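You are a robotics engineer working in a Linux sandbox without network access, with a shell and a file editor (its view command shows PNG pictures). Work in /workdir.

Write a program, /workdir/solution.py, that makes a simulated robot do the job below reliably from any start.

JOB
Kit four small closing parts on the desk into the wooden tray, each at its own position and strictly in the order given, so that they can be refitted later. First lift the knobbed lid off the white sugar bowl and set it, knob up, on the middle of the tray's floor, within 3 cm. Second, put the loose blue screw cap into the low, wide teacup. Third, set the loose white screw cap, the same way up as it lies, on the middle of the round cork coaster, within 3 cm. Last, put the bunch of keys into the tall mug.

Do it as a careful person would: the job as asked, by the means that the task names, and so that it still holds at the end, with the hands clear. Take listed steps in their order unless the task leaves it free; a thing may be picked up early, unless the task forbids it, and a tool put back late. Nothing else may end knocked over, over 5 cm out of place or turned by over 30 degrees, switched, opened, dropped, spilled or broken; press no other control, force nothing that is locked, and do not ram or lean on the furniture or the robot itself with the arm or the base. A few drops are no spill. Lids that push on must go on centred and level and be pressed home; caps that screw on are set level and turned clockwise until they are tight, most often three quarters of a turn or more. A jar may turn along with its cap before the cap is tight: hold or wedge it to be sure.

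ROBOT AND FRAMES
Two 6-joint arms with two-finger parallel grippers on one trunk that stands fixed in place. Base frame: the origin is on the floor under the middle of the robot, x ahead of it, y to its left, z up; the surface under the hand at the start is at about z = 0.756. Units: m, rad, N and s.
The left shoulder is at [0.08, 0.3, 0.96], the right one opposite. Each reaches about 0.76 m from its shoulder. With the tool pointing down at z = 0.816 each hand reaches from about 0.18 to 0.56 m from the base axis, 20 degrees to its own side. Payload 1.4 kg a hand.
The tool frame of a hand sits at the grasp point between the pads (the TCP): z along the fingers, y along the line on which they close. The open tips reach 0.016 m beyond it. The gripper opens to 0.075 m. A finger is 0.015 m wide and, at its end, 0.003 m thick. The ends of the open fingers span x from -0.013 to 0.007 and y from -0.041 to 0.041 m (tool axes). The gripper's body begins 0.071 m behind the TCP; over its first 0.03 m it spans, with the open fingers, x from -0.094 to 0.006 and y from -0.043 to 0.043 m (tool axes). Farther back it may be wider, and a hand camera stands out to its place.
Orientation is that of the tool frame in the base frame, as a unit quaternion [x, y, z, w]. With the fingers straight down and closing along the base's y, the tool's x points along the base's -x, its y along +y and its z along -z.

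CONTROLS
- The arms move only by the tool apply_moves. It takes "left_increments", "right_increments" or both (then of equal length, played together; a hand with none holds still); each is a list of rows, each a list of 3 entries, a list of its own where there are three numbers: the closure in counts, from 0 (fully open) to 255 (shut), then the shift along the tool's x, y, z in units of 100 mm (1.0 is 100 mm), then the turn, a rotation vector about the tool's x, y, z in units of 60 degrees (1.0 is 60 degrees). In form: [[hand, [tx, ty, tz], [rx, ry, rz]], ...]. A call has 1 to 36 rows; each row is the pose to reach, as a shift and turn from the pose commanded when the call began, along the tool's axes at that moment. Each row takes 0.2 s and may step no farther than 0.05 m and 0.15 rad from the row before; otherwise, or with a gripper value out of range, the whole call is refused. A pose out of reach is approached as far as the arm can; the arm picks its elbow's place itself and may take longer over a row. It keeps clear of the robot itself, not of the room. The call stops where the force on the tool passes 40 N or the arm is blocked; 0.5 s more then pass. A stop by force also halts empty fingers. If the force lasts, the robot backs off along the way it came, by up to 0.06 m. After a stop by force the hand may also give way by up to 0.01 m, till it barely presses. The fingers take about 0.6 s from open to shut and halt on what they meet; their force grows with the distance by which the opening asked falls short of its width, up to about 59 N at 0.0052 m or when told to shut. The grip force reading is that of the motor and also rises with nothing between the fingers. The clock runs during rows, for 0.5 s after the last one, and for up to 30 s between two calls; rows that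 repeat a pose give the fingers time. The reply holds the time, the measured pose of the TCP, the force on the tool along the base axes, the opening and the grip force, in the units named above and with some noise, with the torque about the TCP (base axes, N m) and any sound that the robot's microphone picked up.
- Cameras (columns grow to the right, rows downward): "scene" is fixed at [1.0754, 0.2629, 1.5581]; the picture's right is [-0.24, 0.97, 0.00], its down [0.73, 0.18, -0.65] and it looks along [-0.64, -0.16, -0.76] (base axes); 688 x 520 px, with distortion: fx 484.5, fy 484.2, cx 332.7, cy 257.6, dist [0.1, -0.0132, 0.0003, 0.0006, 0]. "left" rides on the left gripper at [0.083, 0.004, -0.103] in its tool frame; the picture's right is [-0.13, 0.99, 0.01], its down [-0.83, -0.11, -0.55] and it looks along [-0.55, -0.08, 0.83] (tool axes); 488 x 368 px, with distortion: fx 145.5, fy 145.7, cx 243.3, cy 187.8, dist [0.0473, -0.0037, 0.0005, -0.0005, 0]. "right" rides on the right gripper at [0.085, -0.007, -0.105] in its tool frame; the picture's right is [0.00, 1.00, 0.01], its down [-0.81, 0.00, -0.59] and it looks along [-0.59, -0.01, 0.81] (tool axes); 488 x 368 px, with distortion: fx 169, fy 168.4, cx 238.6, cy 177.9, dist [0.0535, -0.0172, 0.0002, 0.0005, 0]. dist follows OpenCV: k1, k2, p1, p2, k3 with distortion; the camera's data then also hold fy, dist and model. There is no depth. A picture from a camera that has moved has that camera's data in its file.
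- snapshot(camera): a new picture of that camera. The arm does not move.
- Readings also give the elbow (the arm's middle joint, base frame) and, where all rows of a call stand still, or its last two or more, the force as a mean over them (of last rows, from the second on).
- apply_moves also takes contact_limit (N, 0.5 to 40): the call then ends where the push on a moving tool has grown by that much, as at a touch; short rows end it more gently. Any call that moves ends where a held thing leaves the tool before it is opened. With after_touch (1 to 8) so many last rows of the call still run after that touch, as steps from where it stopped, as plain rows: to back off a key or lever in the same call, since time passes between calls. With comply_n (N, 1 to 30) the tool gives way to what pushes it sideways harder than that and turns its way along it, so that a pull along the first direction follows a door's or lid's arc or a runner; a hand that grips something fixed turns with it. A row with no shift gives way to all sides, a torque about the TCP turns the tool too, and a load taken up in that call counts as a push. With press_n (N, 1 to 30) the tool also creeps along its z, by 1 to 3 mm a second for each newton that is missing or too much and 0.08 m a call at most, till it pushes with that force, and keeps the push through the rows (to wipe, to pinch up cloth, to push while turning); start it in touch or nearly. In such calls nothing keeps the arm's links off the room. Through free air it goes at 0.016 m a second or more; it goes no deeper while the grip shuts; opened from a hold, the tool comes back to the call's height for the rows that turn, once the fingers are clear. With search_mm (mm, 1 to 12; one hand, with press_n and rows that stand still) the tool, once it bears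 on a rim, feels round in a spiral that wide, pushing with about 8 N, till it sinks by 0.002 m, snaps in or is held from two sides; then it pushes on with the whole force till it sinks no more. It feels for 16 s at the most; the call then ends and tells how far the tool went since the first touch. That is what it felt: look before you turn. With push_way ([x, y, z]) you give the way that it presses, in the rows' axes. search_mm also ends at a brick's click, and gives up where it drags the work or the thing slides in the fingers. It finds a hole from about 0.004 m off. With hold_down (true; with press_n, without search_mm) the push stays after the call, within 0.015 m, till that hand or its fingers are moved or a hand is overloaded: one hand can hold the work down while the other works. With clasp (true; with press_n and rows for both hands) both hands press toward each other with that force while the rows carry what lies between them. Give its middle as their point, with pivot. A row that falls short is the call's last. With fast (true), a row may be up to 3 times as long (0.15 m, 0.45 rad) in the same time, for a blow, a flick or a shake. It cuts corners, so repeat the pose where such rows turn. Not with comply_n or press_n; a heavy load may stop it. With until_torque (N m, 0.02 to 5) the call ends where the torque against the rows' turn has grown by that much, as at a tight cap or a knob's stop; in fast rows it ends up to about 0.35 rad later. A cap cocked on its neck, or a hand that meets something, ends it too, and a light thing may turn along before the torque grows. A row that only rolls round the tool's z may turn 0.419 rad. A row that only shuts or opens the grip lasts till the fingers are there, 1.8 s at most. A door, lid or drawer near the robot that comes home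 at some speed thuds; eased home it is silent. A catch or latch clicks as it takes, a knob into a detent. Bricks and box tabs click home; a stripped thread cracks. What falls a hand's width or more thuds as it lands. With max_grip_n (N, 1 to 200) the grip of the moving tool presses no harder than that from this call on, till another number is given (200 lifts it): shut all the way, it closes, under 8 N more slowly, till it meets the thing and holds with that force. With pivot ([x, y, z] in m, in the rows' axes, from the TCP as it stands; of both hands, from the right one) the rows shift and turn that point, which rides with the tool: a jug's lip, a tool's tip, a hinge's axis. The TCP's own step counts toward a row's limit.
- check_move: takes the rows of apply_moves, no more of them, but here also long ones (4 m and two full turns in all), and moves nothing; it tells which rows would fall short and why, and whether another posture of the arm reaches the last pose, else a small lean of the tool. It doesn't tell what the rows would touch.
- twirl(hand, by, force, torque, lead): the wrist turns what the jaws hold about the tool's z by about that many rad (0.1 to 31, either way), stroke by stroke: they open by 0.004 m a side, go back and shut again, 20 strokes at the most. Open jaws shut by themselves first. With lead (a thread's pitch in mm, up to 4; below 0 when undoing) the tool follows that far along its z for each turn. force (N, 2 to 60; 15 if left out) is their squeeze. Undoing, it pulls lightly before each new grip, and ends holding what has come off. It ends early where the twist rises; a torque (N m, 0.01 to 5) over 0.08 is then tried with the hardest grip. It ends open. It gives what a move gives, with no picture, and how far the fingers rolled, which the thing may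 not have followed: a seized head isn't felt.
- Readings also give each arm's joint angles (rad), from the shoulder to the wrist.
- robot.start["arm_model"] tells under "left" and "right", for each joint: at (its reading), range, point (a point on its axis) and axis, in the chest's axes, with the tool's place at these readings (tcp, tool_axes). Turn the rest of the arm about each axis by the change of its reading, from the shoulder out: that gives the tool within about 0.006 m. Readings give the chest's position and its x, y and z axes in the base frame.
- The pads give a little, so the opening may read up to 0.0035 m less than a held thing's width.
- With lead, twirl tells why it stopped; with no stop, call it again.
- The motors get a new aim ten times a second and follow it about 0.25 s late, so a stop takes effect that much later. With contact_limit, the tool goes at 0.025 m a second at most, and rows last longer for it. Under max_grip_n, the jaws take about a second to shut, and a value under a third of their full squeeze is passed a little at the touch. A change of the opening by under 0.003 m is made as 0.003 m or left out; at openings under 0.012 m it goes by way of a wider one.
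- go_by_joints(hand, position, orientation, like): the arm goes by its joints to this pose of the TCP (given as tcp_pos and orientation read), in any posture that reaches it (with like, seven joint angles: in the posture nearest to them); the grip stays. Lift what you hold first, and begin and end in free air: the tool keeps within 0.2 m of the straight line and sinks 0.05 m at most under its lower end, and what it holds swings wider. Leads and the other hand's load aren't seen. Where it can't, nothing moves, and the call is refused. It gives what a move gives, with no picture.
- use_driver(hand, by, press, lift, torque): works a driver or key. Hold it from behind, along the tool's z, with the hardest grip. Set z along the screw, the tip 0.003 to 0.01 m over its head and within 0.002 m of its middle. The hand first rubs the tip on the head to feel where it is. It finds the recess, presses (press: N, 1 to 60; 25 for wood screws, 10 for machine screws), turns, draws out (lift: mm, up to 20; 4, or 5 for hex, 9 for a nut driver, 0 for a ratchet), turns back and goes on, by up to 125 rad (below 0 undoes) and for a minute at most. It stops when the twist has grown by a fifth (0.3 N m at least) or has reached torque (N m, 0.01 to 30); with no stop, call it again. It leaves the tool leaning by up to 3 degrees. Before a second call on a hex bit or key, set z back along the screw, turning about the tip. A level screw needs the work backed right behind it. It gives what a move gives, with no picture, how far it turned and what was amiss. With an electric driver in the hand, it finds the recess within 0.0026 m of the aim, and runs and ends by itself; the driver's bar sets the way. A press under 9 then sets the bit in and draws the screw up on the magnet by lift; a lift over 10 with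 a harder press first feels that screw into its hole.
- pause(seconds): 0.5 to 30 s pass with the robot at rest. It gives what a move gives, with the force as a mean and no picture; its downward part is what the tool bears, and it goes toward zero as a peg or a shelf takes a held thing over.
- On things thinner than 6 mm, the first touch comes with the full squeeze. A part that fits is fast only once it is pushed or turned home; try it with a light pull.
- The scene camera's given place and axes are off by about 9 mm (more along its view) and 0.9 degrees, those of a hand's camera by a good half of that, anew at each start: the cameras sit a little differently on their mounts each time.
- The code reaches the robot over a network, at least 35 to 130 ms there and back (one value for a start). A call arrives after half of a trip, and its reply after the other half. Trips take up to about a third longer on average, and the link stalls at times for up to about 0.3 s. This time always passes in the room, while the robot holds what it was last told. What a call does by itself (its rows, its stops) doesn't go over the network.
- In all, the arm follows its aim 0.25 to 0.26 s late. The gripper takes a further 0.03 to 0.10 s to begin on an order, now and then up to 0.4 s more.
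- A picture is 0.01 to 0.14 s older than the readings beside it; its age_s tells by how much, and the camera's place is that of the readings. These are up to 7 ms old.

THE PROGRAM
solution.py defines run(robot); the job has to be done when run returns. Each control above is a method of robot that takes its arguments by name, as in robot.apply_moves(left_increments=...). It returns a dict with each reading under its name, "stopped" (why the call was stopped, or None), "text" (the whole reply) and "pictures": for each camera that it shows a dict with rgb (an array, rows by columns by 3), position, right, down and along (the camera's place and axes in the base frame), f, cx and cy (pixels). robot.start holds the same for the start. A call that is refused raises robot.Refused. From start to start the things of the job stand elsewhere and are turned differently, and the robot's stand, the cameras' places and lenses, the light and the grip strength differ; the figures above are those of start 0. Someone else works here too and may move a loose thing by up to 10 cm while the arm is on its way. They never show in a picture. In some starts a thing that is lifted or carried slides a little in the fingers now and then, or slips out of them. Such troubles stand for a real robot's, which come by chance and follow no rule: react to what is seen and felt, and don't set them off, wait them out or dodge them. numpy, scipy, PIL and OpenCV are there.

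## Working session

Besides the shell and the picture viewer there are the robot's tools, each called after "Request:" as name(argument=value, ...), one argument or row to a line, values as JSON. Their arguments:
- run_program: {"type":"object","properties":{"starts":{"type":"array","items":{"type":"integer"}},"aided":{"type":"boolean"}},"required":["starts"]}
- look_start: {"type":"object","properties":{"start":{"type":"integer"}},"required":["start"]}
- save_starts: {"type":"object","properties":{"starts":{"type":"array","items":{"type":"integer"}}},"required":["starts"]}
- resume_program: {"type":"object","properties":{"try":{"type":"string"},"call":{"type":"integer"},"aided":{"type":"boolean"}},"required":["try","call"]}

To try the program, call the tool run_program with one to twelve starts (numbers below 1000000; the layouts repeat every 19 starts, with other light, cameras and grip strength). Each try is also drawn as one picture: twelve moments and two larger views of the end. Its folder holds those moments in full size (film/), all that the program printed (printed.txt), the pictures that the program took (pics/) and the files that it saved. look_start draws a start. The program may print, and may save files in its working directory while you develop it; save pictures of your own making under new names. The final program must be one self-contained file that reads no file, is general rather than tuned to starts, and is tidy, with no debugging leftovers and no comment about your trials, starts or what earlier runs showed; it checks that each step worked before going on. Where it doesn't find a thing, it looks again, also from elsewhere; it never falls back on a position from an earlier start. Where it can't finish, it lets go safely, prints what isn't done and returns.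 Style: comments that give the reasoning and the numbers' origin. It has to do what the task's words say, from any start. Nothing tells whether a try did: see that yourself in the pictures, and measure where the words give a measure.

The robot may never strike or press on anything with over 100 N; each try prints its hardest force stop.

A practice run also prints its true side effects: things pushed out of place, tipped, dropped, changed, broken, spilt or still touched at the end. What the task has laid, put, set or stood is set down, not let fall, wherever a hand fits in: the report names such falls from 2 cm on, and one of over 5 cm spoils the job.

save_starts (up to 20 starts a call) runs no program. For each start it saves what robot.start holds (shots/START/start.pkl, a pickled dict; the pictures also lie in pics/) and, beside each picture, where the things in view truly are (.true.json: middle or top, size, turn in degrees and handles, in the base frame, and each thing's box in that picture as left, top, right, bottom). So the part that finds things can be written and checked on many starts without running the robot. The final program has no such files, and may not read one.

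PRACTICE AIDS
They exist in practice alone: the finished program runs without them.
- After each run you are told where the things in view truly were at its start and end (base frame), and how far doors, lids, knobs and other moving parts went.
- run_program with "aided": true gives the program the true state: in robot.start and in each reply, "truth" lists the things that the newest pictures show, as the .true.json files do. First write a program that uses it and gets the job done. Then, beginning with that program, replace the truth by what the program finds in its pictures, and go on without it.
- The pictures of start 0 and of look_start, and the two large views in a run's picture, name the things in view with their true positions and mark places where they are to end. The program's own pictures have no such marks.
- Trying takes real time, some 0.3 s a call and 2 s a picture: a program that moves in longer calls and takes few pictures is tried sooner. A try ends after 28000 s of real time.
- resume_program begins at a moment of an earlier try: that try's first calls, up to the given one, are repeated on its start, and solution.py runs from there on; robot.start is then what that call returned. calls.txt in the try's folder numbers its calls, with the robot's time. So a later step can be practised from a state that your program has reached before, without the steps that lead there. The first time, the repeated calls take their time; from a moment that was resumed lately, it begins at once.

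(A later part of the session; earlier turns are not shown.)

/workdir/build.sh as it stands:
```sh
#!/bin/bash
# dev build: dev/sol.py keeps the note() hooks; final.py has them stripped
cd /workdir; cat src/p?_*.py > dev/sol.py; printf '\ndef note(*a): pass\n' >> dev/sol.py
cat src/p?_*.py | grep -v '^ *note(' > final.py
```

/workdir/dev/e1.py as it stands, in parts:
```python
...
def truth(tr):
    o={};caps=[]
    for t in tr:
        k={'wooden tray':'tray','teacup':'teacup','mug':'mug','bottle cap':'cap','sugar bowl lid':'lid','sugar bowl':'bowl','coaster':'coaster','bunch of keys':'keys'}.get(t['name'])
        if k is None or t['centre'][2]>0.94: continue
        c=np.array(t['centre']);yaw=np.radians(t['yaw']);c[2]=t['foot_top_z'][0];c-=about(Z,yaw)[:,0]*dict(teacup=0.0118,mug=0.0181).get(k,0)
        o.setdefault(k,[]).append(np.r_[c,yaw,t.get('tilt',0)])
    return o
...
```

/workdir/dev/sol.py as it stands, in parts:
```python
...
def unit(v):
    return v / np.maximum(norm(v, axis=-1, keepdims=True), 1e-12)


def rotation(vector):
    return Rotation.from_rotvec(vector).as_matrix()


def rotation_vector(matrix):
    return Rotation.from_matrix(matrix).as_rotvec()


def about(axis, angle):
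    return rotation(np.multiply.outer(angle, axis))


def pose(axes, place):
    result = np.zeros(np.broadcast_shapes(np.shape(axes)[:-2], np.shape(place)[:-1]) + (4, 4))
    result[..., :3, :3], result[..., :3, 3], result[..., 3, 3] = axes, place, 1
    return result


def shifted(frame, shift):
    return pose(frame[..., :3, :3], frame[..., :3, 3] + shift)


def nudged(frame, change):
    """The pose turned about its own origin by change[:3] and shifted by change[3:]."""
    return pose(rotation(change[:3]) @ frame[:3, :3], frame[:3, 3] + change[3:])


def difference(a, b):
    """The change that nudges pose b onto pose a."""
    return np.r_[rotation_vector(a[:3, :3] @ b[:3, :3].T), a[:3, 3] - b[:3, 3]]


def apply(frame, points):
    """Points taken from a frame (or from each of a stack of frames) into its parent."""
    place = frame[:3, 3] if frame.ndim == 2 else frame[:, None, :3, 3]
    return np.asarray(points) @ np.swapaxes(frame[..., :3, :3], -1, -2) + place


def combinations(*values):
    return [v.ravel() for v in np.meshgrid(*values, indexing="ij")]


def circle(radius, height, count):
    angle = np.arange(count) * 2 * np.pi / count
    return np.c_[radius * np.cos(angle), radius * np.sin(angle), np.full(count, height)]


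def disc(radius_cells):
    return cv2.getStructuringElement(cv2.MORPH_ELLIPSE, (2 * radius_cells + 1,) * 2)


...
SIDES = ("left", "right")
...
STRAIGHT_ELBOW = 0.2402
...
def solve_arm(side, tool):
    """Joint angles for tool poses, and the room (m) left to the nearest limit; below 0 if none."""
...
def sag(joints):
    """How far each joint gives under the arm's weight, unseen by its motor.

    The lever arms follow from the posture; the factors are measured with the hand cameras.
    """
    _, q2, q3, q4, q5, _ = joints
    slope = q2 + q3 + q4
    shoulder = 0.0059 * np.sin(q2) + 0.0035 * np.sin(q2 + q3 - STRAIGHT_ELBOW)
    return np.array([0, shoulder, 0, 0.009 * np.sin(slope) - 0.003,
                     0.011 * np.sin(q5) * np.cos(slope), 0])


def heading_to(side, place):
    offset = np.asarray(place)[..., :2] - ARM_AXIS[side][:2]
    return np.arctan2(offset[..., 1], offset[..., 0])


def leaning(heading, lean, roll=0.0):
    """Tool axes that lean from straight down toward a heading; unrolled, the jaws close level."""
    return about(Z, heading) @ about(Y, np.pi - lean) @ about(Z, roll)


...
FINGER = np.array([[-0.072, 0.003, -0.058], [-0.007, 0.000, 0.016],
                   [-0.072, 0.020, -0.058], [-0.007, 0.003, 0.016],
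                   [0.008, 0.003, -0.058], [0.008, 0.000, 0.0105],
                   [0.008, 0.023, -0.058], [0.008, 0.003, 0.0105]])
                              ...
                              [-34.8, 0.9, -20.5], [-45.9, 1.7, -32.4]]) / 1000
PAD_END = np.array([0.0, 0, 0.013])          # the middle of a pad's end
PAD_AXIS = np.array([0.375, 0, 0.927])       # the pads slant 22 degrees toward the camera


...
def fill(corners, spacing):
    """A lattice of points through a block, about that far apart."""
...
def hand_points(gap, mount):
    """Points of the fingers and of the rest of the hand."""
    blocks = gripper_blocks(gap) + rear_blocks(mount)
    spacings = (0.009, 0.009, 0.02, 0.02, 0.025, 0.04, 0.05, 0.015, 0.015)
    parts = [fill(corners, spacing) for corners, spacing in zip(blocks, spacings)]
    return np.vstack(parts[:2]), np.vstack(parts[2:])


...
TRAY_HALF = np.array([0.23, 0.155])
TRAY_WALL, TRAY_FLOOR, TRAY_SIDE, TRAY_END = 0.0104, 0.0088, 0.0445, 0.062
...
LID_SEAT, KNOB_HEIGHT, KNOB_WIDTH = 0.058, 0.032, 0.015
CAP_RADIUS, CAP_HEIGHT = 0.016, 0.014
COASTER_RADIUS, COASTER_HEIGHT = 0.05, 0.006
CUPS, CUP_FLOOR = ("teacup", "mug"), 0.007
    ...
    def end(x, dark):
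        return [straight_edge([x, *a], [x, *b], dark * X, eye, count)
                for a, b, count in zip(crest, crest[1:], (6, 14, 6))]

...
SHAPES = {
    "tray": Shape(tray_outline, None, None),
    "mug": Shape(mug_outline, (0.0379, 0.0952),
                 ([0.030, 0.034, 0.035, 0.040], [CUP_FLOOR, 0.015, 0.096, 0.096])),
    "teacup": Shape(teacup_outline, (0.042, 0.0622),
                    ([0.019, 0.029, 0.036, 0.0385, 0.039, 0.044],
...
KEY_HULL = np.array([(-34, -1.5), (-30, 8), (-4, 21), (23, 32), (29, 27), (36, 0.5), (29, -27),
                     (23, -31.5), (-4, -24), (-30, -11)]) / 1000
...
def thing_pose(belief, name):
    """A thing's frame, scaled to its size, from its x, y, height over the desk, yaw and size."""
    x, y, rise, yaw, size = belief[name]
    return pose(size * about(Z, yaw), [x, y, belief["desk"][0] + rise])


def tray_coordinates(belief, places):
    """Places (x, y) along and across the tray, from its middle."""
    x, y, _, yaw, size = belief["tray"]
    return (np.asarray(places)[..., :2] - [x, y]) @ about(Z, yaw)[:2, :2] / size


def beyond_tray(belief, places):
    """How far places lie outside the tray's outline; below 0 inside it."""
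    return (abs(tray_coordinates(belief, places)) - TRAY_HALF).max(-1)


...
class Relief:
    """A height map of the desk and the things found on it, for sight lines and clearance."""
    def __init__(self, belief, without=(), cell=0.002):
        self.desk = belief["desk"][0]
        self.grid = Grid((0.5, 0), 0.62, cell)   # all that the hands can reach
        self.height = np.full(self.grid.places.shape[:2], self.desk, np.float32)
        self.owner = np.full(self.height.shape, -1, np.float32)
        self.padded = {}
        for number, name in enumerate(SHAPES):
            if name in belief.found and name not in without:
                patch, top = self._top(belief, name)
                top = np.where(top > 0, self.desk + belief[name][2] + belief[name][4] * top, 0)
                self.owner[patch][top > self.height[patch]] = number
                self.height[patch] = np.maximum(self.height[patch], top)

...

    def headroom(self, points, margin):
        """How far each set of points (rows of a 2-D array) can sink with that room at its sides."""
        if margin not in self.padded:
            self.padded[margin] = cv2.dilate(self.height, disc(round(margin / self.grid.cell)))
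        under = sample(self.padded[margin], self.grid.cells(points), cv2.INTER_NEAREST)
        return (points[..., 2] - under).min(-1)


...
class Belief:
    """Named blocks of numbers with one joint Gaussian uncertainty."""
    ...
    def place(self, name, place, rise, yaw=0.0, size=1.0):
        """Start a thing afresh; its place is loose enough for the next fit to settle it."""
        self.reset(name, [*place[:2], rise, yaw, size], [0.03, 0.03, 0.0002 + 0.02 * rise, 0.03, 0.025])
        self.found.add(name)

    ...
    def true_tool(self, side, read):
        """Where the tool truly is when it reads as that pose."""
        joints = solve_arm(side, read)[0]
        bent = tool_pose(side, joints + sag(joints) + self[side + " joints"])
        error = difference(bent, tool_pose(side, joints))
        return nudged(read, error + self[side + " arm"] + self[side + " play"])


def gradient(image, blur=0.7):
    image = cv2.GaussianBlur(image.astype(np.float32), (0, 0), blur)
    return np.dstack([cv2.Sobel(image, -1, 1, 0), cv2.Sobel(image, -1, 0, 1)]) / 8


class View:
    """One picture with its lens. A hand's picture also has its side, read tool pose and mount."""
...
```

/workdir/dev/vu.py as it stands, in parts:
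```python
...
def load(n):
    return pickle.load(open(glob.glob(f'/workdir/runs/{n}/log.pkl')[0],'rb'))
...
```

View /workdir/v/a.png

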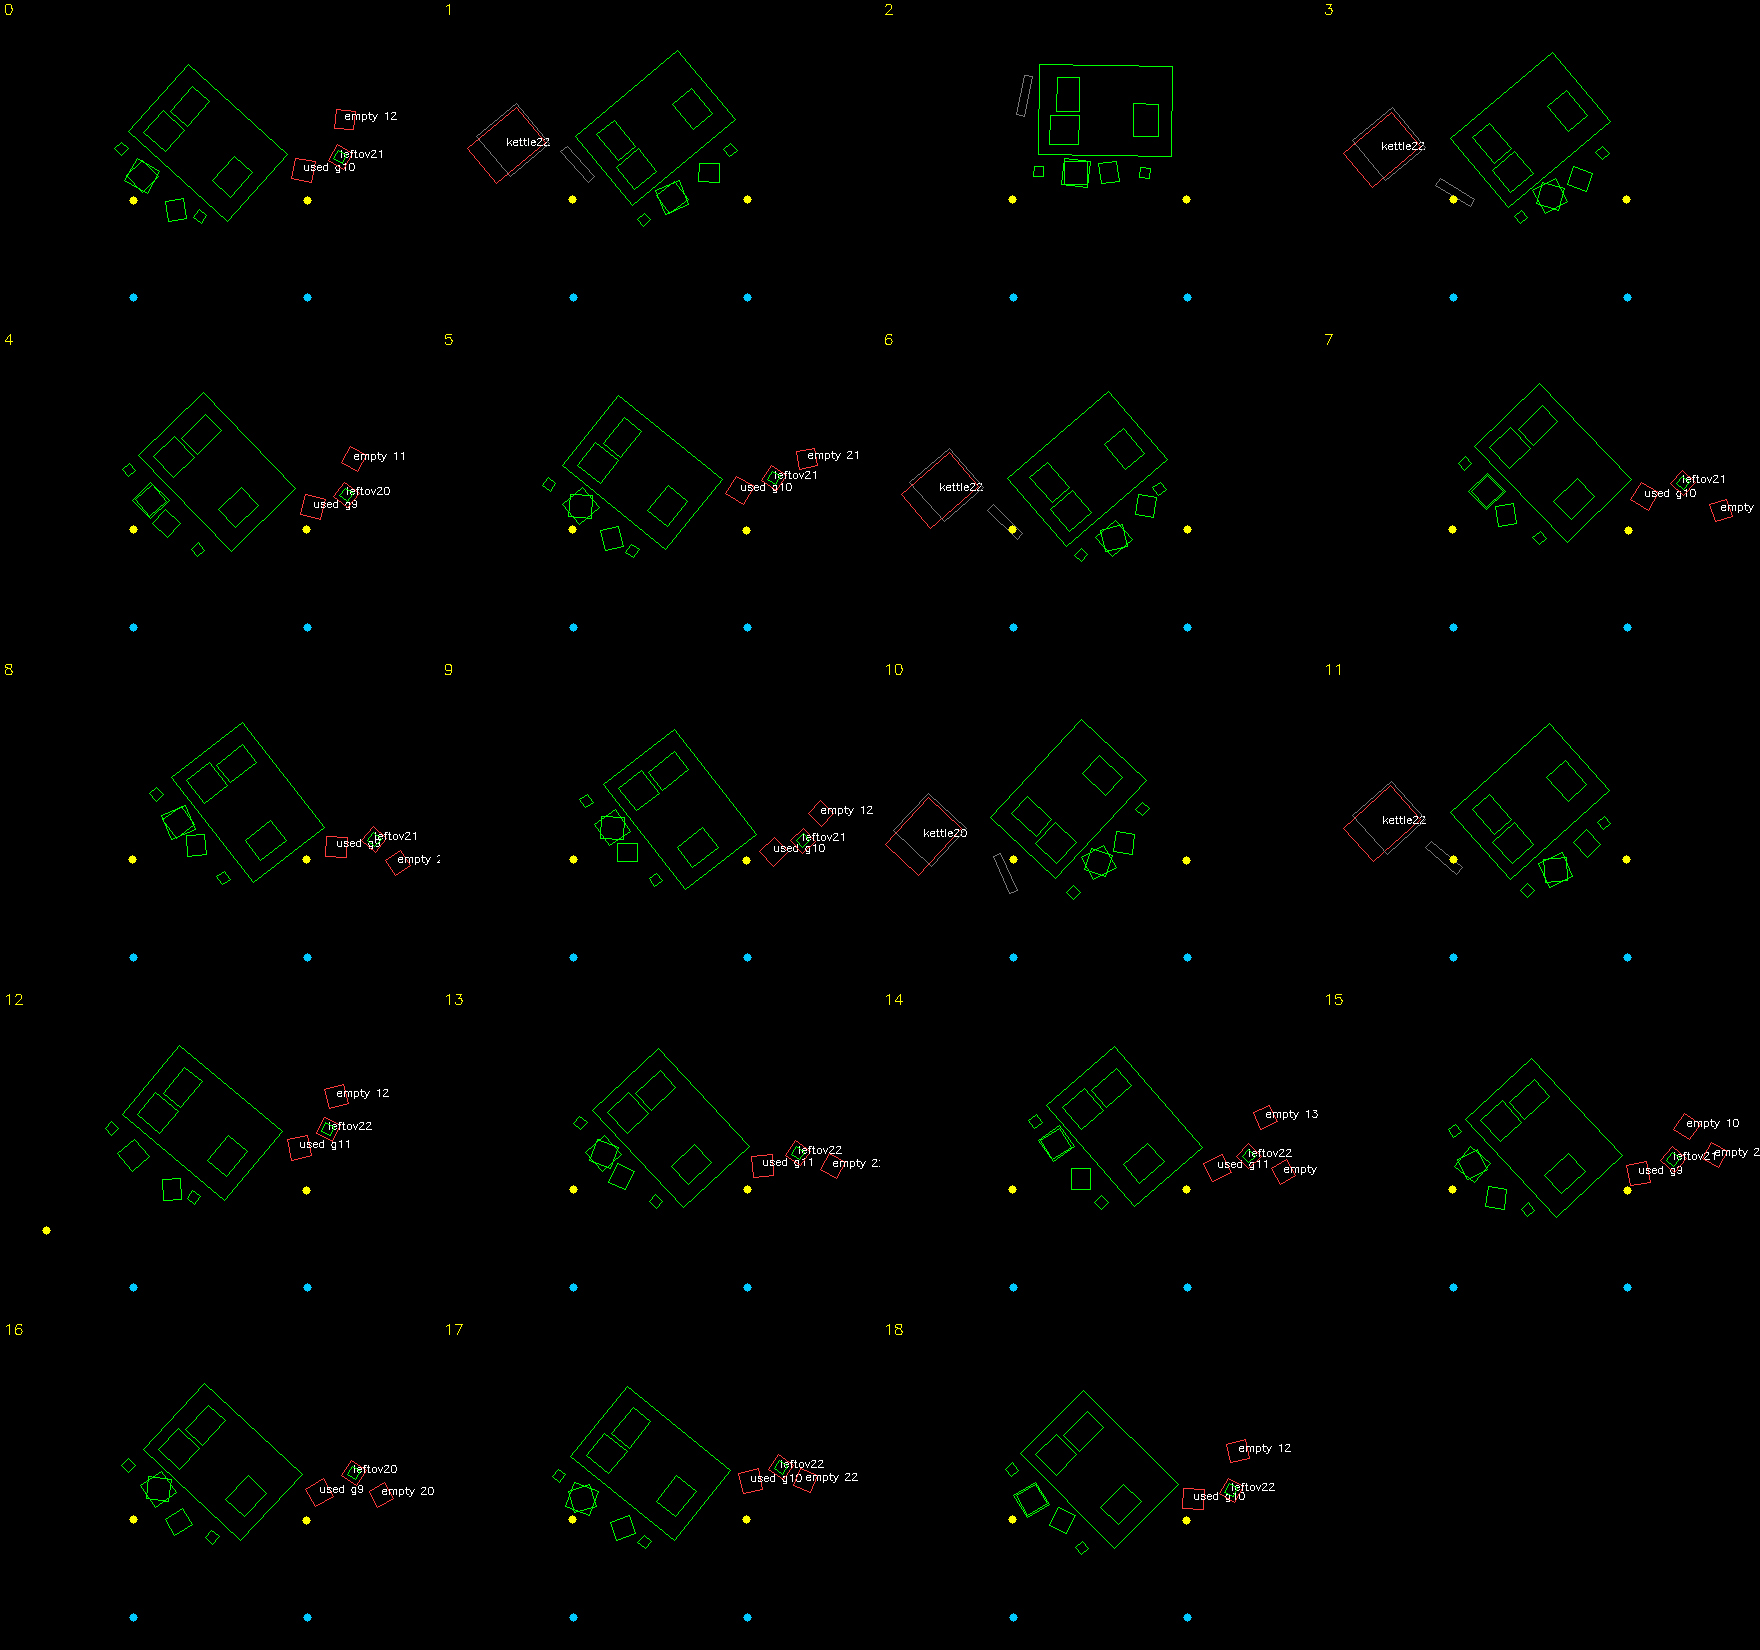

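```bash
cd /workdir; python3 - <<'E'
def sub(p,*pairs):
    s=open(p).read()
    for a,b in pairs:
        assert s.count(a)==1,(p,a,s.count(a))
        s=s.replace(a,b)
    open(p,'w').write(s)
open('dev/ed.py','w').write('''def sub(p,*pairs):
    import glob
    p=glob.glob(f'/workdir/src/{p}_*.py')[0];s=open(p).read()
    for a,b in pairs:
        if isinstance(a,tuple):
            assert s.count(a[0])==1,(p,a,s.count(a[0]))
            i=s.index(a[0]);j=s.index(a[1],i) if a[1] else len(s);s=s[:i]+b+s[j:]
        else:
            assert s.count(a)==1,(p,a,s.count(a))
            s=s.replace(a,b)
    open(p,'w').write(s)
''')
sub('src/p1_geometry.py',
('pose(rotation(change[:3]) @ frame[:3, :3], frame[:3, 3] + change[3:])','pose(rotation(change[..., :3]) @ frame[..., :3, :3], frame[..., :3, 3] + change[..., 3:])'),
('    return np.r_[rotation_vector(a[:3, :3] @ b[:3, :3].T), a[:3, 3] - b[:3, 3]]',
'''    turn = rotation_vector(a[..., :3, :3] @ np.swapaxes(b[..., :3, :3], -1, -2))
    return np.concatenate([turn, a[..., :3, 3] - b[..., :3, 3]], -1)'''),
('''    _, q2, q3, q4, q5, _ = joints
    slope = q2 + q3 + q4
    shoulder = 0.0059 * np.sin(q2) + 0.0035 * np.sin(q2 + q3 - STRAIGHT_ELBOW)
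    return np.array([0, shoulder, 0, 0.009 * np.sin(slope) - 0.003,
                     0.011 * np.sin(q5) * np.cos(slope), 0])
''','''    _, q2, q3, q4, q5, _ = np.moveaxis(joints, -1, 0)
    give = np.zeros_like(joints)
    give[..., 1] = 0.0059 * np.sin(q2) + 0.0035 * np.sin(q2 + q3 - STRAIGHT_ELBOW)
    give[..., 3] = 0.009 * np.sin(q2 + q3 + q4) - 0.003
    give[..., 4] = 0.011 * np.sin(q5) * np.cos(q2 + q3 + q4)
    return give
'''),
('''PAD_END = np.array([0.0, 0, 0.013])          # the middle of a pad's end
PAD_AXIS = np.array([0.375, 0, 0.927])       # the pads slant 22 degrees toward the camera
''',''))
sub('src/p3_seeing.py',
('''        return nudged(read, error + self[side + " arm"] + self[side + " play"])
''','''        return nudged(read, error + self[side + " arm"] + self[side + " play"])

    def read_tool(self, side, true):
        """What the tool has to read in order to be truly at that pose."""
        read = true
        for _ in range(2):
            read = nudged(read, difference(true, self.true_tool(side, read)))
        return read
'''))
s=open('src/p2_shapes.py').read()
s=s[:s.index('    def headroom')].replace('        self.padded = {}\n','')+'\n'
open('src/p2_shapes.py','w').write(s)
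E
cat > src/p5_planning.py <<'E'
# ------------------------------------------------------------------------------------ planning

# goal: where it belongs.           slack: how far from the goal's middle it may be set.
# hull: its lowest outer points.    grip: the spot between the pads, and its width there.
# band: the heights from the fingertips up to the top of what they pinch.
# force: the squeeze; thin caps give under a hard one.
Part = namedtuple("Part", "goal slack hull grip width band force")
CAP_HULL = np.vstack([circle(CAP_RADIUS, 0, 12), circle(CAP_RADIUS, CAP_HEIGHT, 12)])
LID_HULL = np.vstack([circle(0.039, 0.006, 24), circle(0.031, 0, 24)])
PARTS = {
    "lid": Part("tray", 0.014, LID_HULL, (0, 0), KNOB_WIDTH, (0.0235, 0.037), 40),
    "blue cap": Part("teacup", 0.012, CAP_HULL, (0, 0), 2 * CAP_RADIUS, (0.002, CAP_HEIGHT), 22),
    "white cap": Part("coaster", 0.014, CAP_HULL, (0, 0), 2 * CAP_RADIUS, (0.002, CAP_HEIGHT), 22),
    "keys": Part("mug", 0.008, np.pad(KEY_HULL, ((0, 0), (0, 1))), (-0.0035, -0.0013), 0.045,
                 (0, 0.004), 60),
}
HOVER = 0.045        # how high over its grip or release the hand stops to look
LET_GO = 0.010       # how much wider than a part the jaws open to free it
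LEAST_REACH = 0.003  # room to the arm's limits that a pose needs, for the last corrections
MARGINS = np.array([0.002, 0.004, 0.006, 0.010, 0.016])

Grip = namedtuple("Grip", "cost side tool gap held")
Release = namedtuple("Release", "cost tool hover")


class Obstacles:
    """The relief with all that else may be in a hand's way, padded by each of the margins."""

    def __init__(self, belief, without=()):
        relief = Relief(belief, without)
        self.grid, places = relief.grid, relief.grid.places
        height = relief.height

        def raise_to(where, level):
            height[where] = np.maximum(height[where], level)

        # The crossbar that carries the arms.
        raise_to((places[..., 0] < 0.17) & (abs(places[..., 1]) < 0.44), 0.87)
        # Glasses and the like aren't looked for: assume them behind the tray and well beside it.
        along, across = np.moveaxis(tray_coordinates(belief, places), -1, 0)
        behind = across * tray_coordinates(belief, (0, 0))[1] < 0
        beside = (abs(along) > TRAY_HALF[0] + 0.2) & (abs(across) < TRAY_HALF[1])
        raise_to((behind & (beyond_tray(belief, places) > 0.02)) | beside, relief.desk + 0.12)
        # Nor are the cups' handles: they reach 0.037 beyond the rim and end 0.008 below it.
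        for cup in belief.found & set(CUPS):
            radius, rim = SHAPES[cup].rim
            out = norm(places - belief[cup][:2], axis=-1) - radius
            raise_to((out > 0) & (out < 0.037), apply(thing_pose(belief, cup), (rim - 0.008) * Z)[2])
        self.padded = np.dstack([cv2.dilate(height, disc(round(m / self.grid.cell))) for m in MARGINS])

    def headroom(self, tools, points):
        """How far points that ride on each tool can sink, with each margin of room at their sides."""
        placed = apply(tools.astype(np.float32), points.astype(np.float32))
        cells = np.clip(self.grid.cells(placed) + 0.5, 0, len(self.padded) - 1).astype(int)
        return (placed[..., 2:] - self.padded[cells[..., 1], cells[..., 0]]).min(-2)

    def clearance(self, tools, points, touching=False):
        """The widest margin that is free all round; touching points need none underneath."""
        return (MARGINS * (self.headroom(tools, points) > (-0.002 if touching else MARGINS))).max(-1)


def shortage(room, least, scale):
    """A cost of 1 at the least room that will do; it fades with more and is endless with less."""
    return np.where(room >= least, np.exp((least - np.maximum(room, least)) / scale), np.inf)


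def spread_of(a, b):
    """How far poses lie apart, with a radian counted as 0.1 m."""
    return norm(difference(a, b) * np.repeat([0.1, 1], 3), axis=-1)


class Planner:
    """Chooses how to grip a part and how to let go of it. Costs of about 1 mark real risks."""

    def __init__(self, belief, name, arms):
        self.belief, self.name, self.part, self.arms = belief, name, PARTS[name], arms
        self.obstacles = Obstacles(belief, without=[name])

    def reach_cost(self, side, tools, hover):
        """Grows near the arm's limits, at the pose and above it, and a little with the way there,
        so that a hand that already hovers over a good pose keeps to it."""
        above = shifted(tools, np.multiply.outer(hover, Z))
        room = np.minimum(*(solve_arm(side, self.belief.read_tool(side, t))[1] for t in (tools, above)))
        away = spread_of(above, self.belief.true_tool(side, self.arms[side].read))
        return shortage(room, LEAST_REACH, 0.008) + 0.3 * np.minimum(away / 0.03, 1)

    def grips(self, side, lean, headings):
        """The best grip with level jaws at this lean, or None."""
        thing, part = thing_pose(self.belief, self.name), self.part
        size = self.belief[self.name][4]
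        pad = fill(FINGER, 0.002) * [1, 0, 1] @ leaning(0, lean).T
        lowest = pad[:, 2].min()
        pinch = [pad[pad[:, 2] < lowest + np.ptp(part.band), 0].mean(), 0, lowest]
        tools = pose(leaning(headings, lean),
                     apply(thing, [*part.grip, part.band[0]]) - about(Z, headings) @ pinch)
        # The fingers' ends lie flat at a lean of 22 degrees.
        costs = (self.reach_cost(side, tools, HOVER) + (lean - np.radians(22)) ** 2
                 + 0.1 * (1 - np.cos(headings - heading_to(side, thing[:3, 3]))))
        options = []
        for spare, risk in ((0.018, 0), (0.010, 0.3)):
            gap = size * part.width + spare
            fingers, rest = hand_points(gap, self.arms[side].mount)
            cost = (costs + risk + shortage(self.obstacles.clearance(tools, fingers, True), 0.002, 0.002)
                    + shortage(self.obstacles.clearance(tools, rest), 0.004, 0.004))
            best = cost.argmin()
            options.append(Grip(cost[best], side, tools[best], gap, inv(tools[best]) @ thing))
        return cheapest(options)

    def release(self, side, held, goal, in_cup):
        """The best pose in which to let go of a part that sits at pose held in the tool, or None."""
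        part, obstacles = self.part, self.obstacles
        level_lean = np.arctan2(-held[0, 2], -held[2, 2])
        leans = np.radians(np.arange(0, 86, 5)) if in_cup else level_lean + np.radians([0, -3, 3])
        rolls = np.radians([0, -25, 25] if in_cup else [0])
        turn, lean, roll = combinations(np.radians(np.arange(-60, 61, 10)), leans, rolls)
        axes = leaning(heading_to(side, goal) + turn, lean, roll)
        offsets = part.slack * np.vstack([np.zeros(3), circle(0.5, 0, 6), circle(1, 0, 8)])
        hull = apply(held, part.hull)
        tools = pose(axes, goal + 0.02 * Z - axes @ hull.mean(0))
        near, offset = combinations(np.flatnonzero(solve_arm(side, tools)[1] > -0.04), range(len(offsets)))
        if len(near) == 0:
            return None
        tools = shifted(tools[near], offsets[offset])
        # Lower each pose until the part, the opened fingers or the rest of the hand would touch.
        fingers, rest = hand_points(part.width + LET_GO, self.arms[side].mount)
        sink = np.min([obstacles.headroom(tools, hull)[:, 1], obstacles.headroom(tools, fingers)[:, 1],
                       obstacles.headroom(tools, rest)[:, 2] - MARGINS[2] - 1e-4], 0)
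        tools = shifted(tools, -sink[:, None] * Z)
        heights = apply(tools, hull)[..., 2] - goal[2]
        tilt = np.arccos(np.clip(tools[:, 2, :3] @ unit(held[:3, 2]), -1, 1))
        hover = np.full(len(tools), HOVER)
        if in_cup:
            hover = np.maximum(SHAPES[part.goal].rim[1] + 0.012 - heights.min(1), 0.02)
        if in_cup and self.name == "keys":
            # Lying flat they span the mug, so they have to go in steeply.
            cost = (heights.mean(1) - 0.09) / 0.04 + (np.maximum(np.radians(60) - tilt, 0) / 0.35) ** 2
        else:
            fall = heights.min(1) / (0.02 if in_cup else 0.006)
            cost = np.where(fall < 2, fall ** 2, np.inf) + (tilt / (1.0 if in_cup else 0.12)) ** 2
        cost += (self.reach_cost(side, tools, hover) + 0.1 * turn[near] ** 2 + 1.5 * roll[near] ** 2
                 + shortage(obstacles.clearance(tools, rest), 0.004, 0.004)
                 + 0.4 * (norm(offsets[offset], axis=-1) / part.slack) ** 2)
        best = cost.argmin()
        return cheapest([Release(cost[best], tools[best], hover[best])])

    def transfer(self, goal, in_cup):
        """The grip that, together with its best release at the goal, costs least; or None."""
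        grips = []
        for side, lean in itertools.product(SIDES, np.radians(np.arange(0, 61, 4))):
            if self.name == "keys":   # across their heads, from either end
                ranges = [self.belief["keys"][3] + end + np.radians([0]) for end in (0, np.pi)]
            else:
                ranges = [np.radians(np.arange(-180, 180, 6))]
            grips += [grip for headings in ranges if (grip := self.grips(side, lean, headings))]
        best = None
        for grip in sorted(grips, key=lambda option: option.cost):
            if best is None or grip.cost < best.cost:
                if release := self.release(grip.side, grip.held, goal, in_cup):
                    best = cheapest([best, grip._replace(cost=grip.cost + release.cost)])
        return best


def cheapest(options):
    return min((option for option in options if option and np.isfinite(option.cost)),
               key=lambda option: option.cost, default=None)


def goal_of(belief, name):
    """The middle of the surface on which a part is to end."""
    goal = PARTS[name].goal
    height = CUP_FLOOR if goal in CUPS else COASTER_HEIGHT if goal == "coaster" else TRAY_FLOOR
    return apply(thing_pose(belief, goal), height * Z)


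E
./build.sh; cat > dev/e2.py <<'E'
import sys,pickle,json,time,sol,types
from sol import *
from e1 import truth
def true_belief(i):
    th=[]
    for c in('scene','left','right'): th+=json.load(open(f'/workdir/shots/{i}/pics/000_{c}.true.json'))['things']
    T=truth(th);b=Belief();z=T['tray'][0][2];b.mean[0]=z
    for n in('tray','teacup','mug','lid','coaster','keys'): t=T[n][0];b.place(n,t,max(t[2]-z,0),t[3])
    b.place('bowl',b['lid'],0)
    c=sorted(T['cap'],key=lambda t:tray_coordinates(b,t)[0]);b.place('white cap',c[0],0);b.place('blue cap',c[-1],0)
    d=pickle.load(open(f'/workdir/shots/{i}/start.pkl','rb'))
    arms={}
    for s in SIDES:
        r=pose(Rotation.from_quat(d[s+'_orientation']).as_matrix(),d[s+'_tcp_pos'])
        arms[s]=types.SimpleNamespace(read=r,mount=inv(r)@View(d['pictures'][s]).given)
    return b,arms
def describe(b,n,arms):
    t=time.time();P=Planner(b,n,arms);goal=goal_of(b,n);cup=PARTS[n].goal in CUPS;g=P.transfer(goal,cup)
    if g is None: return f'{n[0]} NONE'
    r=P.release(g.side,g.held,goal,cup);ln=lambda T:round(np.degrees(np.arccos(-T[2,2])));th=r.tool@g.held;H=apply(th,PARTS[n].hull)
    return f'{n[0]} {g.side[0].upper()} {g.cost-r.cost-.3:.1f}+{r.cost-.3:.1f} ln{ln(g.tool)}/{ln(r.tool)} o{norm(H.mean(0)[:2]-goal[:2])*1000:.0f} f{(H[:,2].min()-goal[2])*1000:.0f} t{np.degrees(np.arccos(min(1,th[2,2]))):.0f} {time.time()-t:.0f}s'
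if __name__=='__main__':
  for i in map(int,sys.argv[1:]):
    b,arms=true_belief(i);o=[]
    for n in PARTS:
        o.append(describe(b,n,arms));g=goal_of(b,n)
        if PARTS[n].goal in CUPS: b.found.discard(n)
        else: b.place(n,g,g[2]-b['desk'][0])
    print(i,' | '.join(o),flush=True)
E
cd dev; (OMP_NUM_THREADS=1 python3 e2.py $(seq 0 9) > o1 2>&1 &  OMP_NUM_THREADS=1 python3 e2.py $(seq 10 18) >o2 2>&1; wait); cat o1 o2
```

```text
0 l L 0.1+0.1 ln36/36 o0 f0 t0 1s | b R 0.1+1.3 ln32/10 o6 f19 t22 23s | w L 0.1+0.1 ln32/32 o0 f0 t0 1s | k L 0.1+0.3 ln16/75 o0 f69 t59 6s
1 l L 0.3+0.3 ln52/52 o0 f-0 t0 1s | b R 0.1+4.6 ln28/55 o6 f36 t27 6s | w L 0.1+0.1 ln24/24 o0 f-0 t0 1s | k R 0.1+0.4 ln16/75 o0 f69 t59 5s
2 l L 0.5+2.9 ln60/60 o14 f6 t0 1s | b R 0.1+2.5 ln8/45 o12 f24 t37 9s | w L 0.1+0.1 ln36/36 o0 f0 t0 1s | k L 0.1+0.6 ln24/75 o0 f71 t51 2s
3 l L 0.3+0.1 ln52/52 o0 f-0 t0 1s | b R 0.1+4.5 ln40/55 o6 f37 t15 6s | w L 0.1+0.1 ln24/24 o0 f-0 t0 1s | k R 0.1+0.4 ln16/75 o0 f69 t59 4s
4 l L 0.1+0.1 ln36/36 o0 f0 t0 1s | b R 0.1+1.2 ln8/25 o6 f19 t17 22s | w L 0.2+0.3 ln40/40 o0 f-0 t0 1s | k L 0.1+0.4 ln20/80 o0 f78 t60 4s
5 l L 0.1+0.1 ln36/36 o0 f-0 t0 1s | b R 0.1+1.3 ln40/20 o0 f20 t20 25s | w L 0.1+0.1 ln32/32 o0 f0 t0 1s | k L 0.1+0.3 ln16/75 o0 f69 t59 6s
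6 l L 0.1+0.1 ln40/40 o0 f0 t0 1s | b R 0.1+3.3 ln12/50 o6 f31 t38 7s | w L 0.1+0.1 ln24/24 o0 f-0 t0 1s | k R 0.1+0.4 ln20/80 o0 f78 t60 5s
7 l R 0.4+0.8 ln56/56 o0 f-0 t0 1s | b R 0.2+1.1 ln44/20 o0 f19 t24 21s | w L 0.2+1.0 ln40/43 o14 f-0 t3 1s | k L 0.1+1.1 ln24/85 o4 f83 t61 2s
8 l R 0.3+0.4 ln52/52 o0 f-0 t0 1s | b R 0.1+1.2 ln36/10 o6 f18 t26 21s | w L 0.2+0.7 ln44/44 o14 f-0 t0 1s | k R 0.1+0.5 ln28/85 o0 f78 t57 3s
9 l L 0.1+0.3 ln40/40 o0 f-0 t0 1s | b R 0.1+1.3 ln20/5 o6 f21 t15 23s | w L 0.4+0.5 ln44/47 o7 f-0 t3 1s | k L 0.4+0.5 ln4/80 o0 f76 t76 3s
10 l L 0.1+0.1 ln32/32 o0 f-0 t0 1s | b R 0.1+5.2 ln36/55 o6 f39 t19 4s | w L 0.1+0.1 ln24/24 o0 f0 t0 1s | k R 0.1+0.5 ln8/70 o0 f69 t62 3s
11 l L 0.1+0.1 ln40/40 o0 f0 t0 1s | b R 0.1+3.3 ln28/50 o6 f33 t22 7s | w L 0.1+0.1 ln24/24 o0 f-0 t0 1s | k R 0.1+0.4 ln16/75 o0 f78 t59 5s
12 l L 0.1+0.3 ln36/36 o7 f0 t0 1s | b R 0.2+1.3 ln40/30 o6 f21 t10 22s | w L 0.2+0.2 ln40/40 o0 f-0 t0 1s | k L 0.1+0.4 ln16/75 o0 f69 t59 4s
13 l L 0.1+0.8 ln40/40 o7 f0 t0 1s | b R 0.1+1.2 ln36/10 o6 f18 t26 21s | w L 0.2+0.6 ln44/44 o14 f-0 t0 1s | k L 0.2+0.8 ln32/85 o4 f83 t53 2s
14 l R 0.6+0.8 ln52/52 o14 f-0 t0 1s | b R 0.1+1.2 ln24/5 o6 f19 t19 20s | w L 0.2+0.9 ln44/47 o14 f-0 t3 1s | k R 0.1+0.5 ln24/80 o0 f70 t56 4s
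15 l L 0.1+0.1 ln36/36 o0 f-0 t0 1s | b R 0.1+1.3 ln20/5 o6 f21 t15 23s | w L 0.1+0.2 ln32/32 o0 f-0 t0 1s | k L 0.1+0.4 ln20/80 o0 f78 t60 5s
16 l L 0.1+0.1 ln40/40 o0 f0 t0 1s | b R 0.2+1.2 ln40/20 o0 f20 t20 22s | w L 0.2+0.1 ln44/44 o0 f-0 t0 1s | k L 0.1+0.3 ln16/75 o0 f69 t59 4s
17 l L 0.1+0.1 ln36/36 o0 f0 t0 1s | b R 0.2+1.1 ln44/20 o0 f19 t24 24s | w L 0.1+0.1 ln32/32 o0 f-0 t0 1s | k L 0.1+0.3 ln16/75 o0 f69 t59 6s
18 l L 0.1+0.1 ln36/36 o0 f0 t0 1s | b R 0.2+1.2 ln0/15 o0 f21 t15 25s | w L 0.1+0.1 ln32/32 o0 f-0 t0 1s | k L 0.1+0.4 ln20/80 o0 f78 t60 5s
```

```bash
cd /workdir/dev; python3 - <<'E'
from ed import sub
sub('p1',
('''    parts = [fill(corners, spacing) for corners, spacing in zip(blocks, spacings)]
    return np.vstack(parts[:2]), np.vstack(parts[2:])
''','''    parts = [fill(corners, spacing) for corners, spacing in zip(blocks, spacings)]
    fingers = np.vstack(parts[:2])
    # A finger's back is hollow: it stays slim for its first 0.03 m.
    back = gap / 2 + np.interp(-fingers[:, 2], [-0.011, 0.018, 0.058], [0.003, 0.0075, 0.023])
    fingers[:, 1] = np.clip(fingers[:, 1], -back, back)
    return fingers, np.vstack(parts[2:])
'''))
sub('p5',
('"tray", 0.014','"tray", 0.02'),('"teacup", 0.012','"teacup", 0.016'),('"coaster", 0.014','"coaster", 0.018'),('"mug", 0.008','"mug", 0.009'),
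('LET_GO = 0.010 ','LET_GO = 0.005 '),
(('        leans = np.radians(np.arange(0, 86','        hull = apply(held'),'''        leans = np.radians(np.arange(0, 86, 4)) if in_cup else level_lean + np.radians([0, -3, 3, -6, 6])
        turn, lean = combinations(np.radians(np.arange(-60, 61, 15 if in_cup else 7.5)), leans)
        axes = leaning(heading_to(side, goal) + turn, lean)
        offsets = np.vstack([np.zeros(3), circle(0.4, 0, 6), circle(0.7, 0, 8), circle(1, 0, 8)])
        offsets = part.slack * offsets @ about(Z, heading_to(side, goal)).T
'''),
('obstacles.headroom(tools, hull)[:, 1], obstacles.headroom(tools, fingers)[:, 1]','obstacles.headroom(tools, hull)[:, int(self.name == "keys")],\n                       obstacles.headroom(tools, fingers)[:, int(self.name == "keys")]'),
('''            fall = heights.min(1) / (0.02 if in_cup else 0.006)
            cost = np.where(fall < 2, fall ** 2, np.inf) + (tilt / (1.0 if in_cup else 0.12)) ** 2
''','''            fall = (heights.mean(1) - part.hull[:, 2].mean()) / (0.02 if in_cup else 0.006)
            cost = np.where(fall < 2, fall ** 2, np.inf) + (tilt / (1.5 if in_cup else 0.2)) ** 2
'''),
(' + 1.5 * roll[near] ** 2',''),('+ 0.4 * (norm(offsets[offset], axis=-1) / part.slack) ** 2','+ (0.3 if in_cup else 0.8) * (norm(offsets[offset], axis=-1) / part.slack) ** 2'),
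('[1] > -0.04)','[1] > -0.03)'),
)
E
../build.sh;  (OMP_NUM_THREADS=1 python3 e2.py $(seq 0 9) > o1 2>&1 &  OMP_NUM_THREADS=1 python3 e2.py $(seq 10 18) >o2 2>&1; wait); cat o1 o2
```

```text
0 l L 0.1+0.1 ln36/36 o0 f0 t0 2s | b R 0.1+0.2 ln32/20 o0 f5 t12 10s | w L 0.1+0.1 ln32/32 o0 f0 t0 2s | k L 0.1+0.3 ln12/72 o0 f66 t60 2s
1 l L 0.3+0.3 ln48/48 o0 f-0 t0 2s | b R 0.1+4.2 ln40/52 o0 f30 t12 3s | w L 0.1+0.1 ln24/24 o0 f-0 t0 4s | k R 0.2+0.3 ln12/72 o0 f66 t60 2s
2 l R 0.5+1.7 ln60/57 o8 f0 t3 1s | b R 0.1+1.8 ln40/44 o6 f24 t4 4s | w L 0.1+0.1 ln36/36 o0 f0 t0 2s | k L 0.1+0.6 ln24/76 o6 f70 t52 1s
3 l L 0.2+0.2 ln44/44 o8 f-0 t0 2s | b R 0.1+4.1 ln40/52 o0 f31 t12 2s | w L 0.1+0.1 ln24/24 o0 f-0 t0 4s | k R 0.1+0.3 ln12/72 o0 f66 t60 2s
4 l L 0.1+0.1 ln36/36 o0 f0 t0 2s | b R 0.1+0.2 ln28/20 o0 f6 t8 10s | w L 0.2+0.2 ln44/44 o0 f-0 t0 2s | k L 0.1+0.4 ln20/80 o0 f78 t60 2s
5 l L 0.1+0.1 ln36/36 o0 f-0 t0 2s | b R 0.1+0.3 ln28/20 o0 f7 t8 11s | w L 0.1+0.1 ln32/32 o0 f0 t0 2s | k L 0.1+0.3 ln12/72 o0 f66 t60 2s
6 l L 0.1+0.1 ln40/40 o0 f0 t0 3s | b R 0.1+3.0 ln40/48 o0 f29 t8 3s | w L 0.1+0.0 ln24/24 o0 f-0 t0 4s | k R 0.1+0.4 ln16/76 o0 f78 t60 2s
7 l R 0.4+0.9 ln56/56 o8 f-0 t0 2s | b R 0.1+0.2 ln36/20 o0 f3 t16 9s | w L 0.2+0.8 ln44/50 o7 f0 t6 1s | k L 0.1+1.1 ln24/84 o6 f83 t60 1s
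8 l R 0.3+0.3 ln48/48 o0 f-0 t0 2s | b R 0.1+0.3 ln16/16 o0 f9 t0 9s | w L 0.2+0.5 ln44/47 o7 f-0 t3 1s | k R 0.1+0.5 ln28/84 o0 f78 t56 1s
9 l L 0.1+0.3 ln40/40 o0 f-0 t0 3s | b R 0.1+0.3 ln12/16 o0 f8 t4 10s | w L 0.4+0.4 ln44/47 o7 f-0 t3 1s | k R 0.5+0.4 ln24/76 o0 f69 t52 1s
10 l L 0.1+0.1 ln36/36 o0 f0 t0 3s | b R 0.2+5.1 ln44/56 o6 f36 t12 2s | w L 0.1+0.0 ln24/24 o0 f0 t0 4s | k R 0.1+0.4 ln8/72 o0 f66 t64 1s
11 l L 0.1+0.1 ln40/40 o0 f0 t0 3s | b R 0.1+2.7 ln40/48 o6 f25 t8 3s | w L 0.1+0.0 ln24/24 o0 f-0 t0 4s | k R 0.1+0.4 ln24/84 o0 f78 t60 2s
12 l L 0.1+0.2 ln36/39 o0 f0 t3 2s | b R 0.1+0.4 ln24/24 o6 f10 t0 10s | w L 0.2+0.4 ln40/40 o7 f-0 t0 2s | k L 0.1+0.3 ln16/76 o0 f67 t60 2s
13 l L 0.1+0.7 ln40/40 o8 f0 t0 2s | b R 0.1+0.3 ln12/16 o0 f8 t4 10s | w L 0.2+0.4 ln44/44 o7 f-0 t0 1s | k L 0.2+0.6 ln24/84 o0 f83 t60 1s
14 l R 0.6+0.6 ln52/52 o8 f-0 t0 2s | b R 0.1+0.3 ln28/16 o0 f6 t12 9s | w L 0.2+0.6 ln44/47 o7 f-0 t3 1s | k R 0.1+0.5 ln20/76 o4 f70 t56 2s
15 l L 0.1+0.1 ln36/36 o0 f-0 t0 2s | b R 0.1+0.3 ln12/16 o0 f8 t4 10s | w L 0.1+0.2 ln32/32 o0 f-0 t0 2s | k L 0.1+0.4 ln20/80 o0 f78 t60 2s
16 l L 0.1+0.1 ln40/40 o0 f0 t0 2s | b R 0.1+0.3 ln12/16 o0 f8 t4 10s | w L 0.2+0.2 ln44/44 o0 f-0 t0 2s | k L 0.1+0.3 ln16/76 o0 f67 t60 2s
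17 l L 0.1+0.1 ln36/36 o0 f0 t0 2s | b R 0.1+0.3 ln16/16 o0 f9 t0 10s | w L 0.1+0.1 ln32/32 o0 f-0 t0 2s | k L 0.1+0.3 ln12/72 o0 f66 t60 2s
18 l L 0.1+0.1 ln36/36 o0 f0 t0 2s | b R 0.1+0.2 ln32/20 o0 f5 t12 10s | w L 0.1+0.1 ln32/32 o0 f-0 t0 2s | k L 0.1+0.4 ln24/84 o0 f78 t60 2s
```

```bash
cd /workdir/dev; cat > z6.py <<'E'
from e2 import *
rng=np.random.default_rng(0)
for i in (1,10,6,2):
  b,arms=true_belief(i);g=goal_of(b,'lid');b.place('lid',g,TRAY_FLOOR)
  n='blue cap';P=Planner(b,n,arms);goal=goal_of(b,n);side='right';O=P.obstacles
  for gl in (12,40):
    gr=P.grips(side,np.radians(gl),np.radians(np.arange(-180,180,6)))
    if gr is None: continue
    hull=apply(gr.held,CAP_HULL);f,rest=hand_points(0.037,arms[side].mount)
    mu=np.array([0,0.9,0,0,0]);sd=np.array([0.4,0.15,0.5,0.01,0.01])
    for it in range(6):
        x=mu+sd*rng.standard_normal((2000,5));ax=leaning(heading_to(side,goal)+x[:,0],x[:,1],x[:,2])
        T=pose(ax,goal+np.c_[x[:,3:],np.zeros(len(x))]-ax@hull.mean(0))
        s=np.c_[O.headroom(T,hull)[:,0],O.headroom(T,f)[:,0],O.headroom(T,rest)[:,2]-0.006];T=shifted(T,-s.min(1)[:,None]*Z)
        c=-s.min(1)-0.007+10*np.maximum(0.003-solve_arm(side,T)[1],0);k=np.argsort(c)[:60];mu=x[k].mean(0);sd=x[k].std(0)*1.2
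    k=k[0];print(i,gl,round(c[k]*1000),np.degrees(x[k,:3]).round(),(x[k,3:]*1000).round(),(-s[k]*1000-7).round(), round(norm(goal[:2]-ARM_AXIS[side][:2]),3))
E
python3 z6.py
```

```text
1 12 33 [-8. 51.  4.] [7. 2.] [ 8. 33. 32.] 0.688
1 40 30 [-4. 51.  2.] [4. 3.] [ 3. 30. 30.] 0.688
10 40 36 [-2. 53.  6.] [-3.  1.] [ 4. 36. 36.] 0.703
6 12 23 [ 2. 46. -0.] [15.  6.] [17. 23. 20.] 0.663
6 40 21 [-3. 46.  0.] [12.  3.] [15. 21. 18.] 0.663
2 12 19 [-2. 39.  0.] [14.  4.] [14. 19.  9.] 0.639
2 40 17 [-1. 40.  0.] [12.  3.] [14. 17.  7.] 0.639
```

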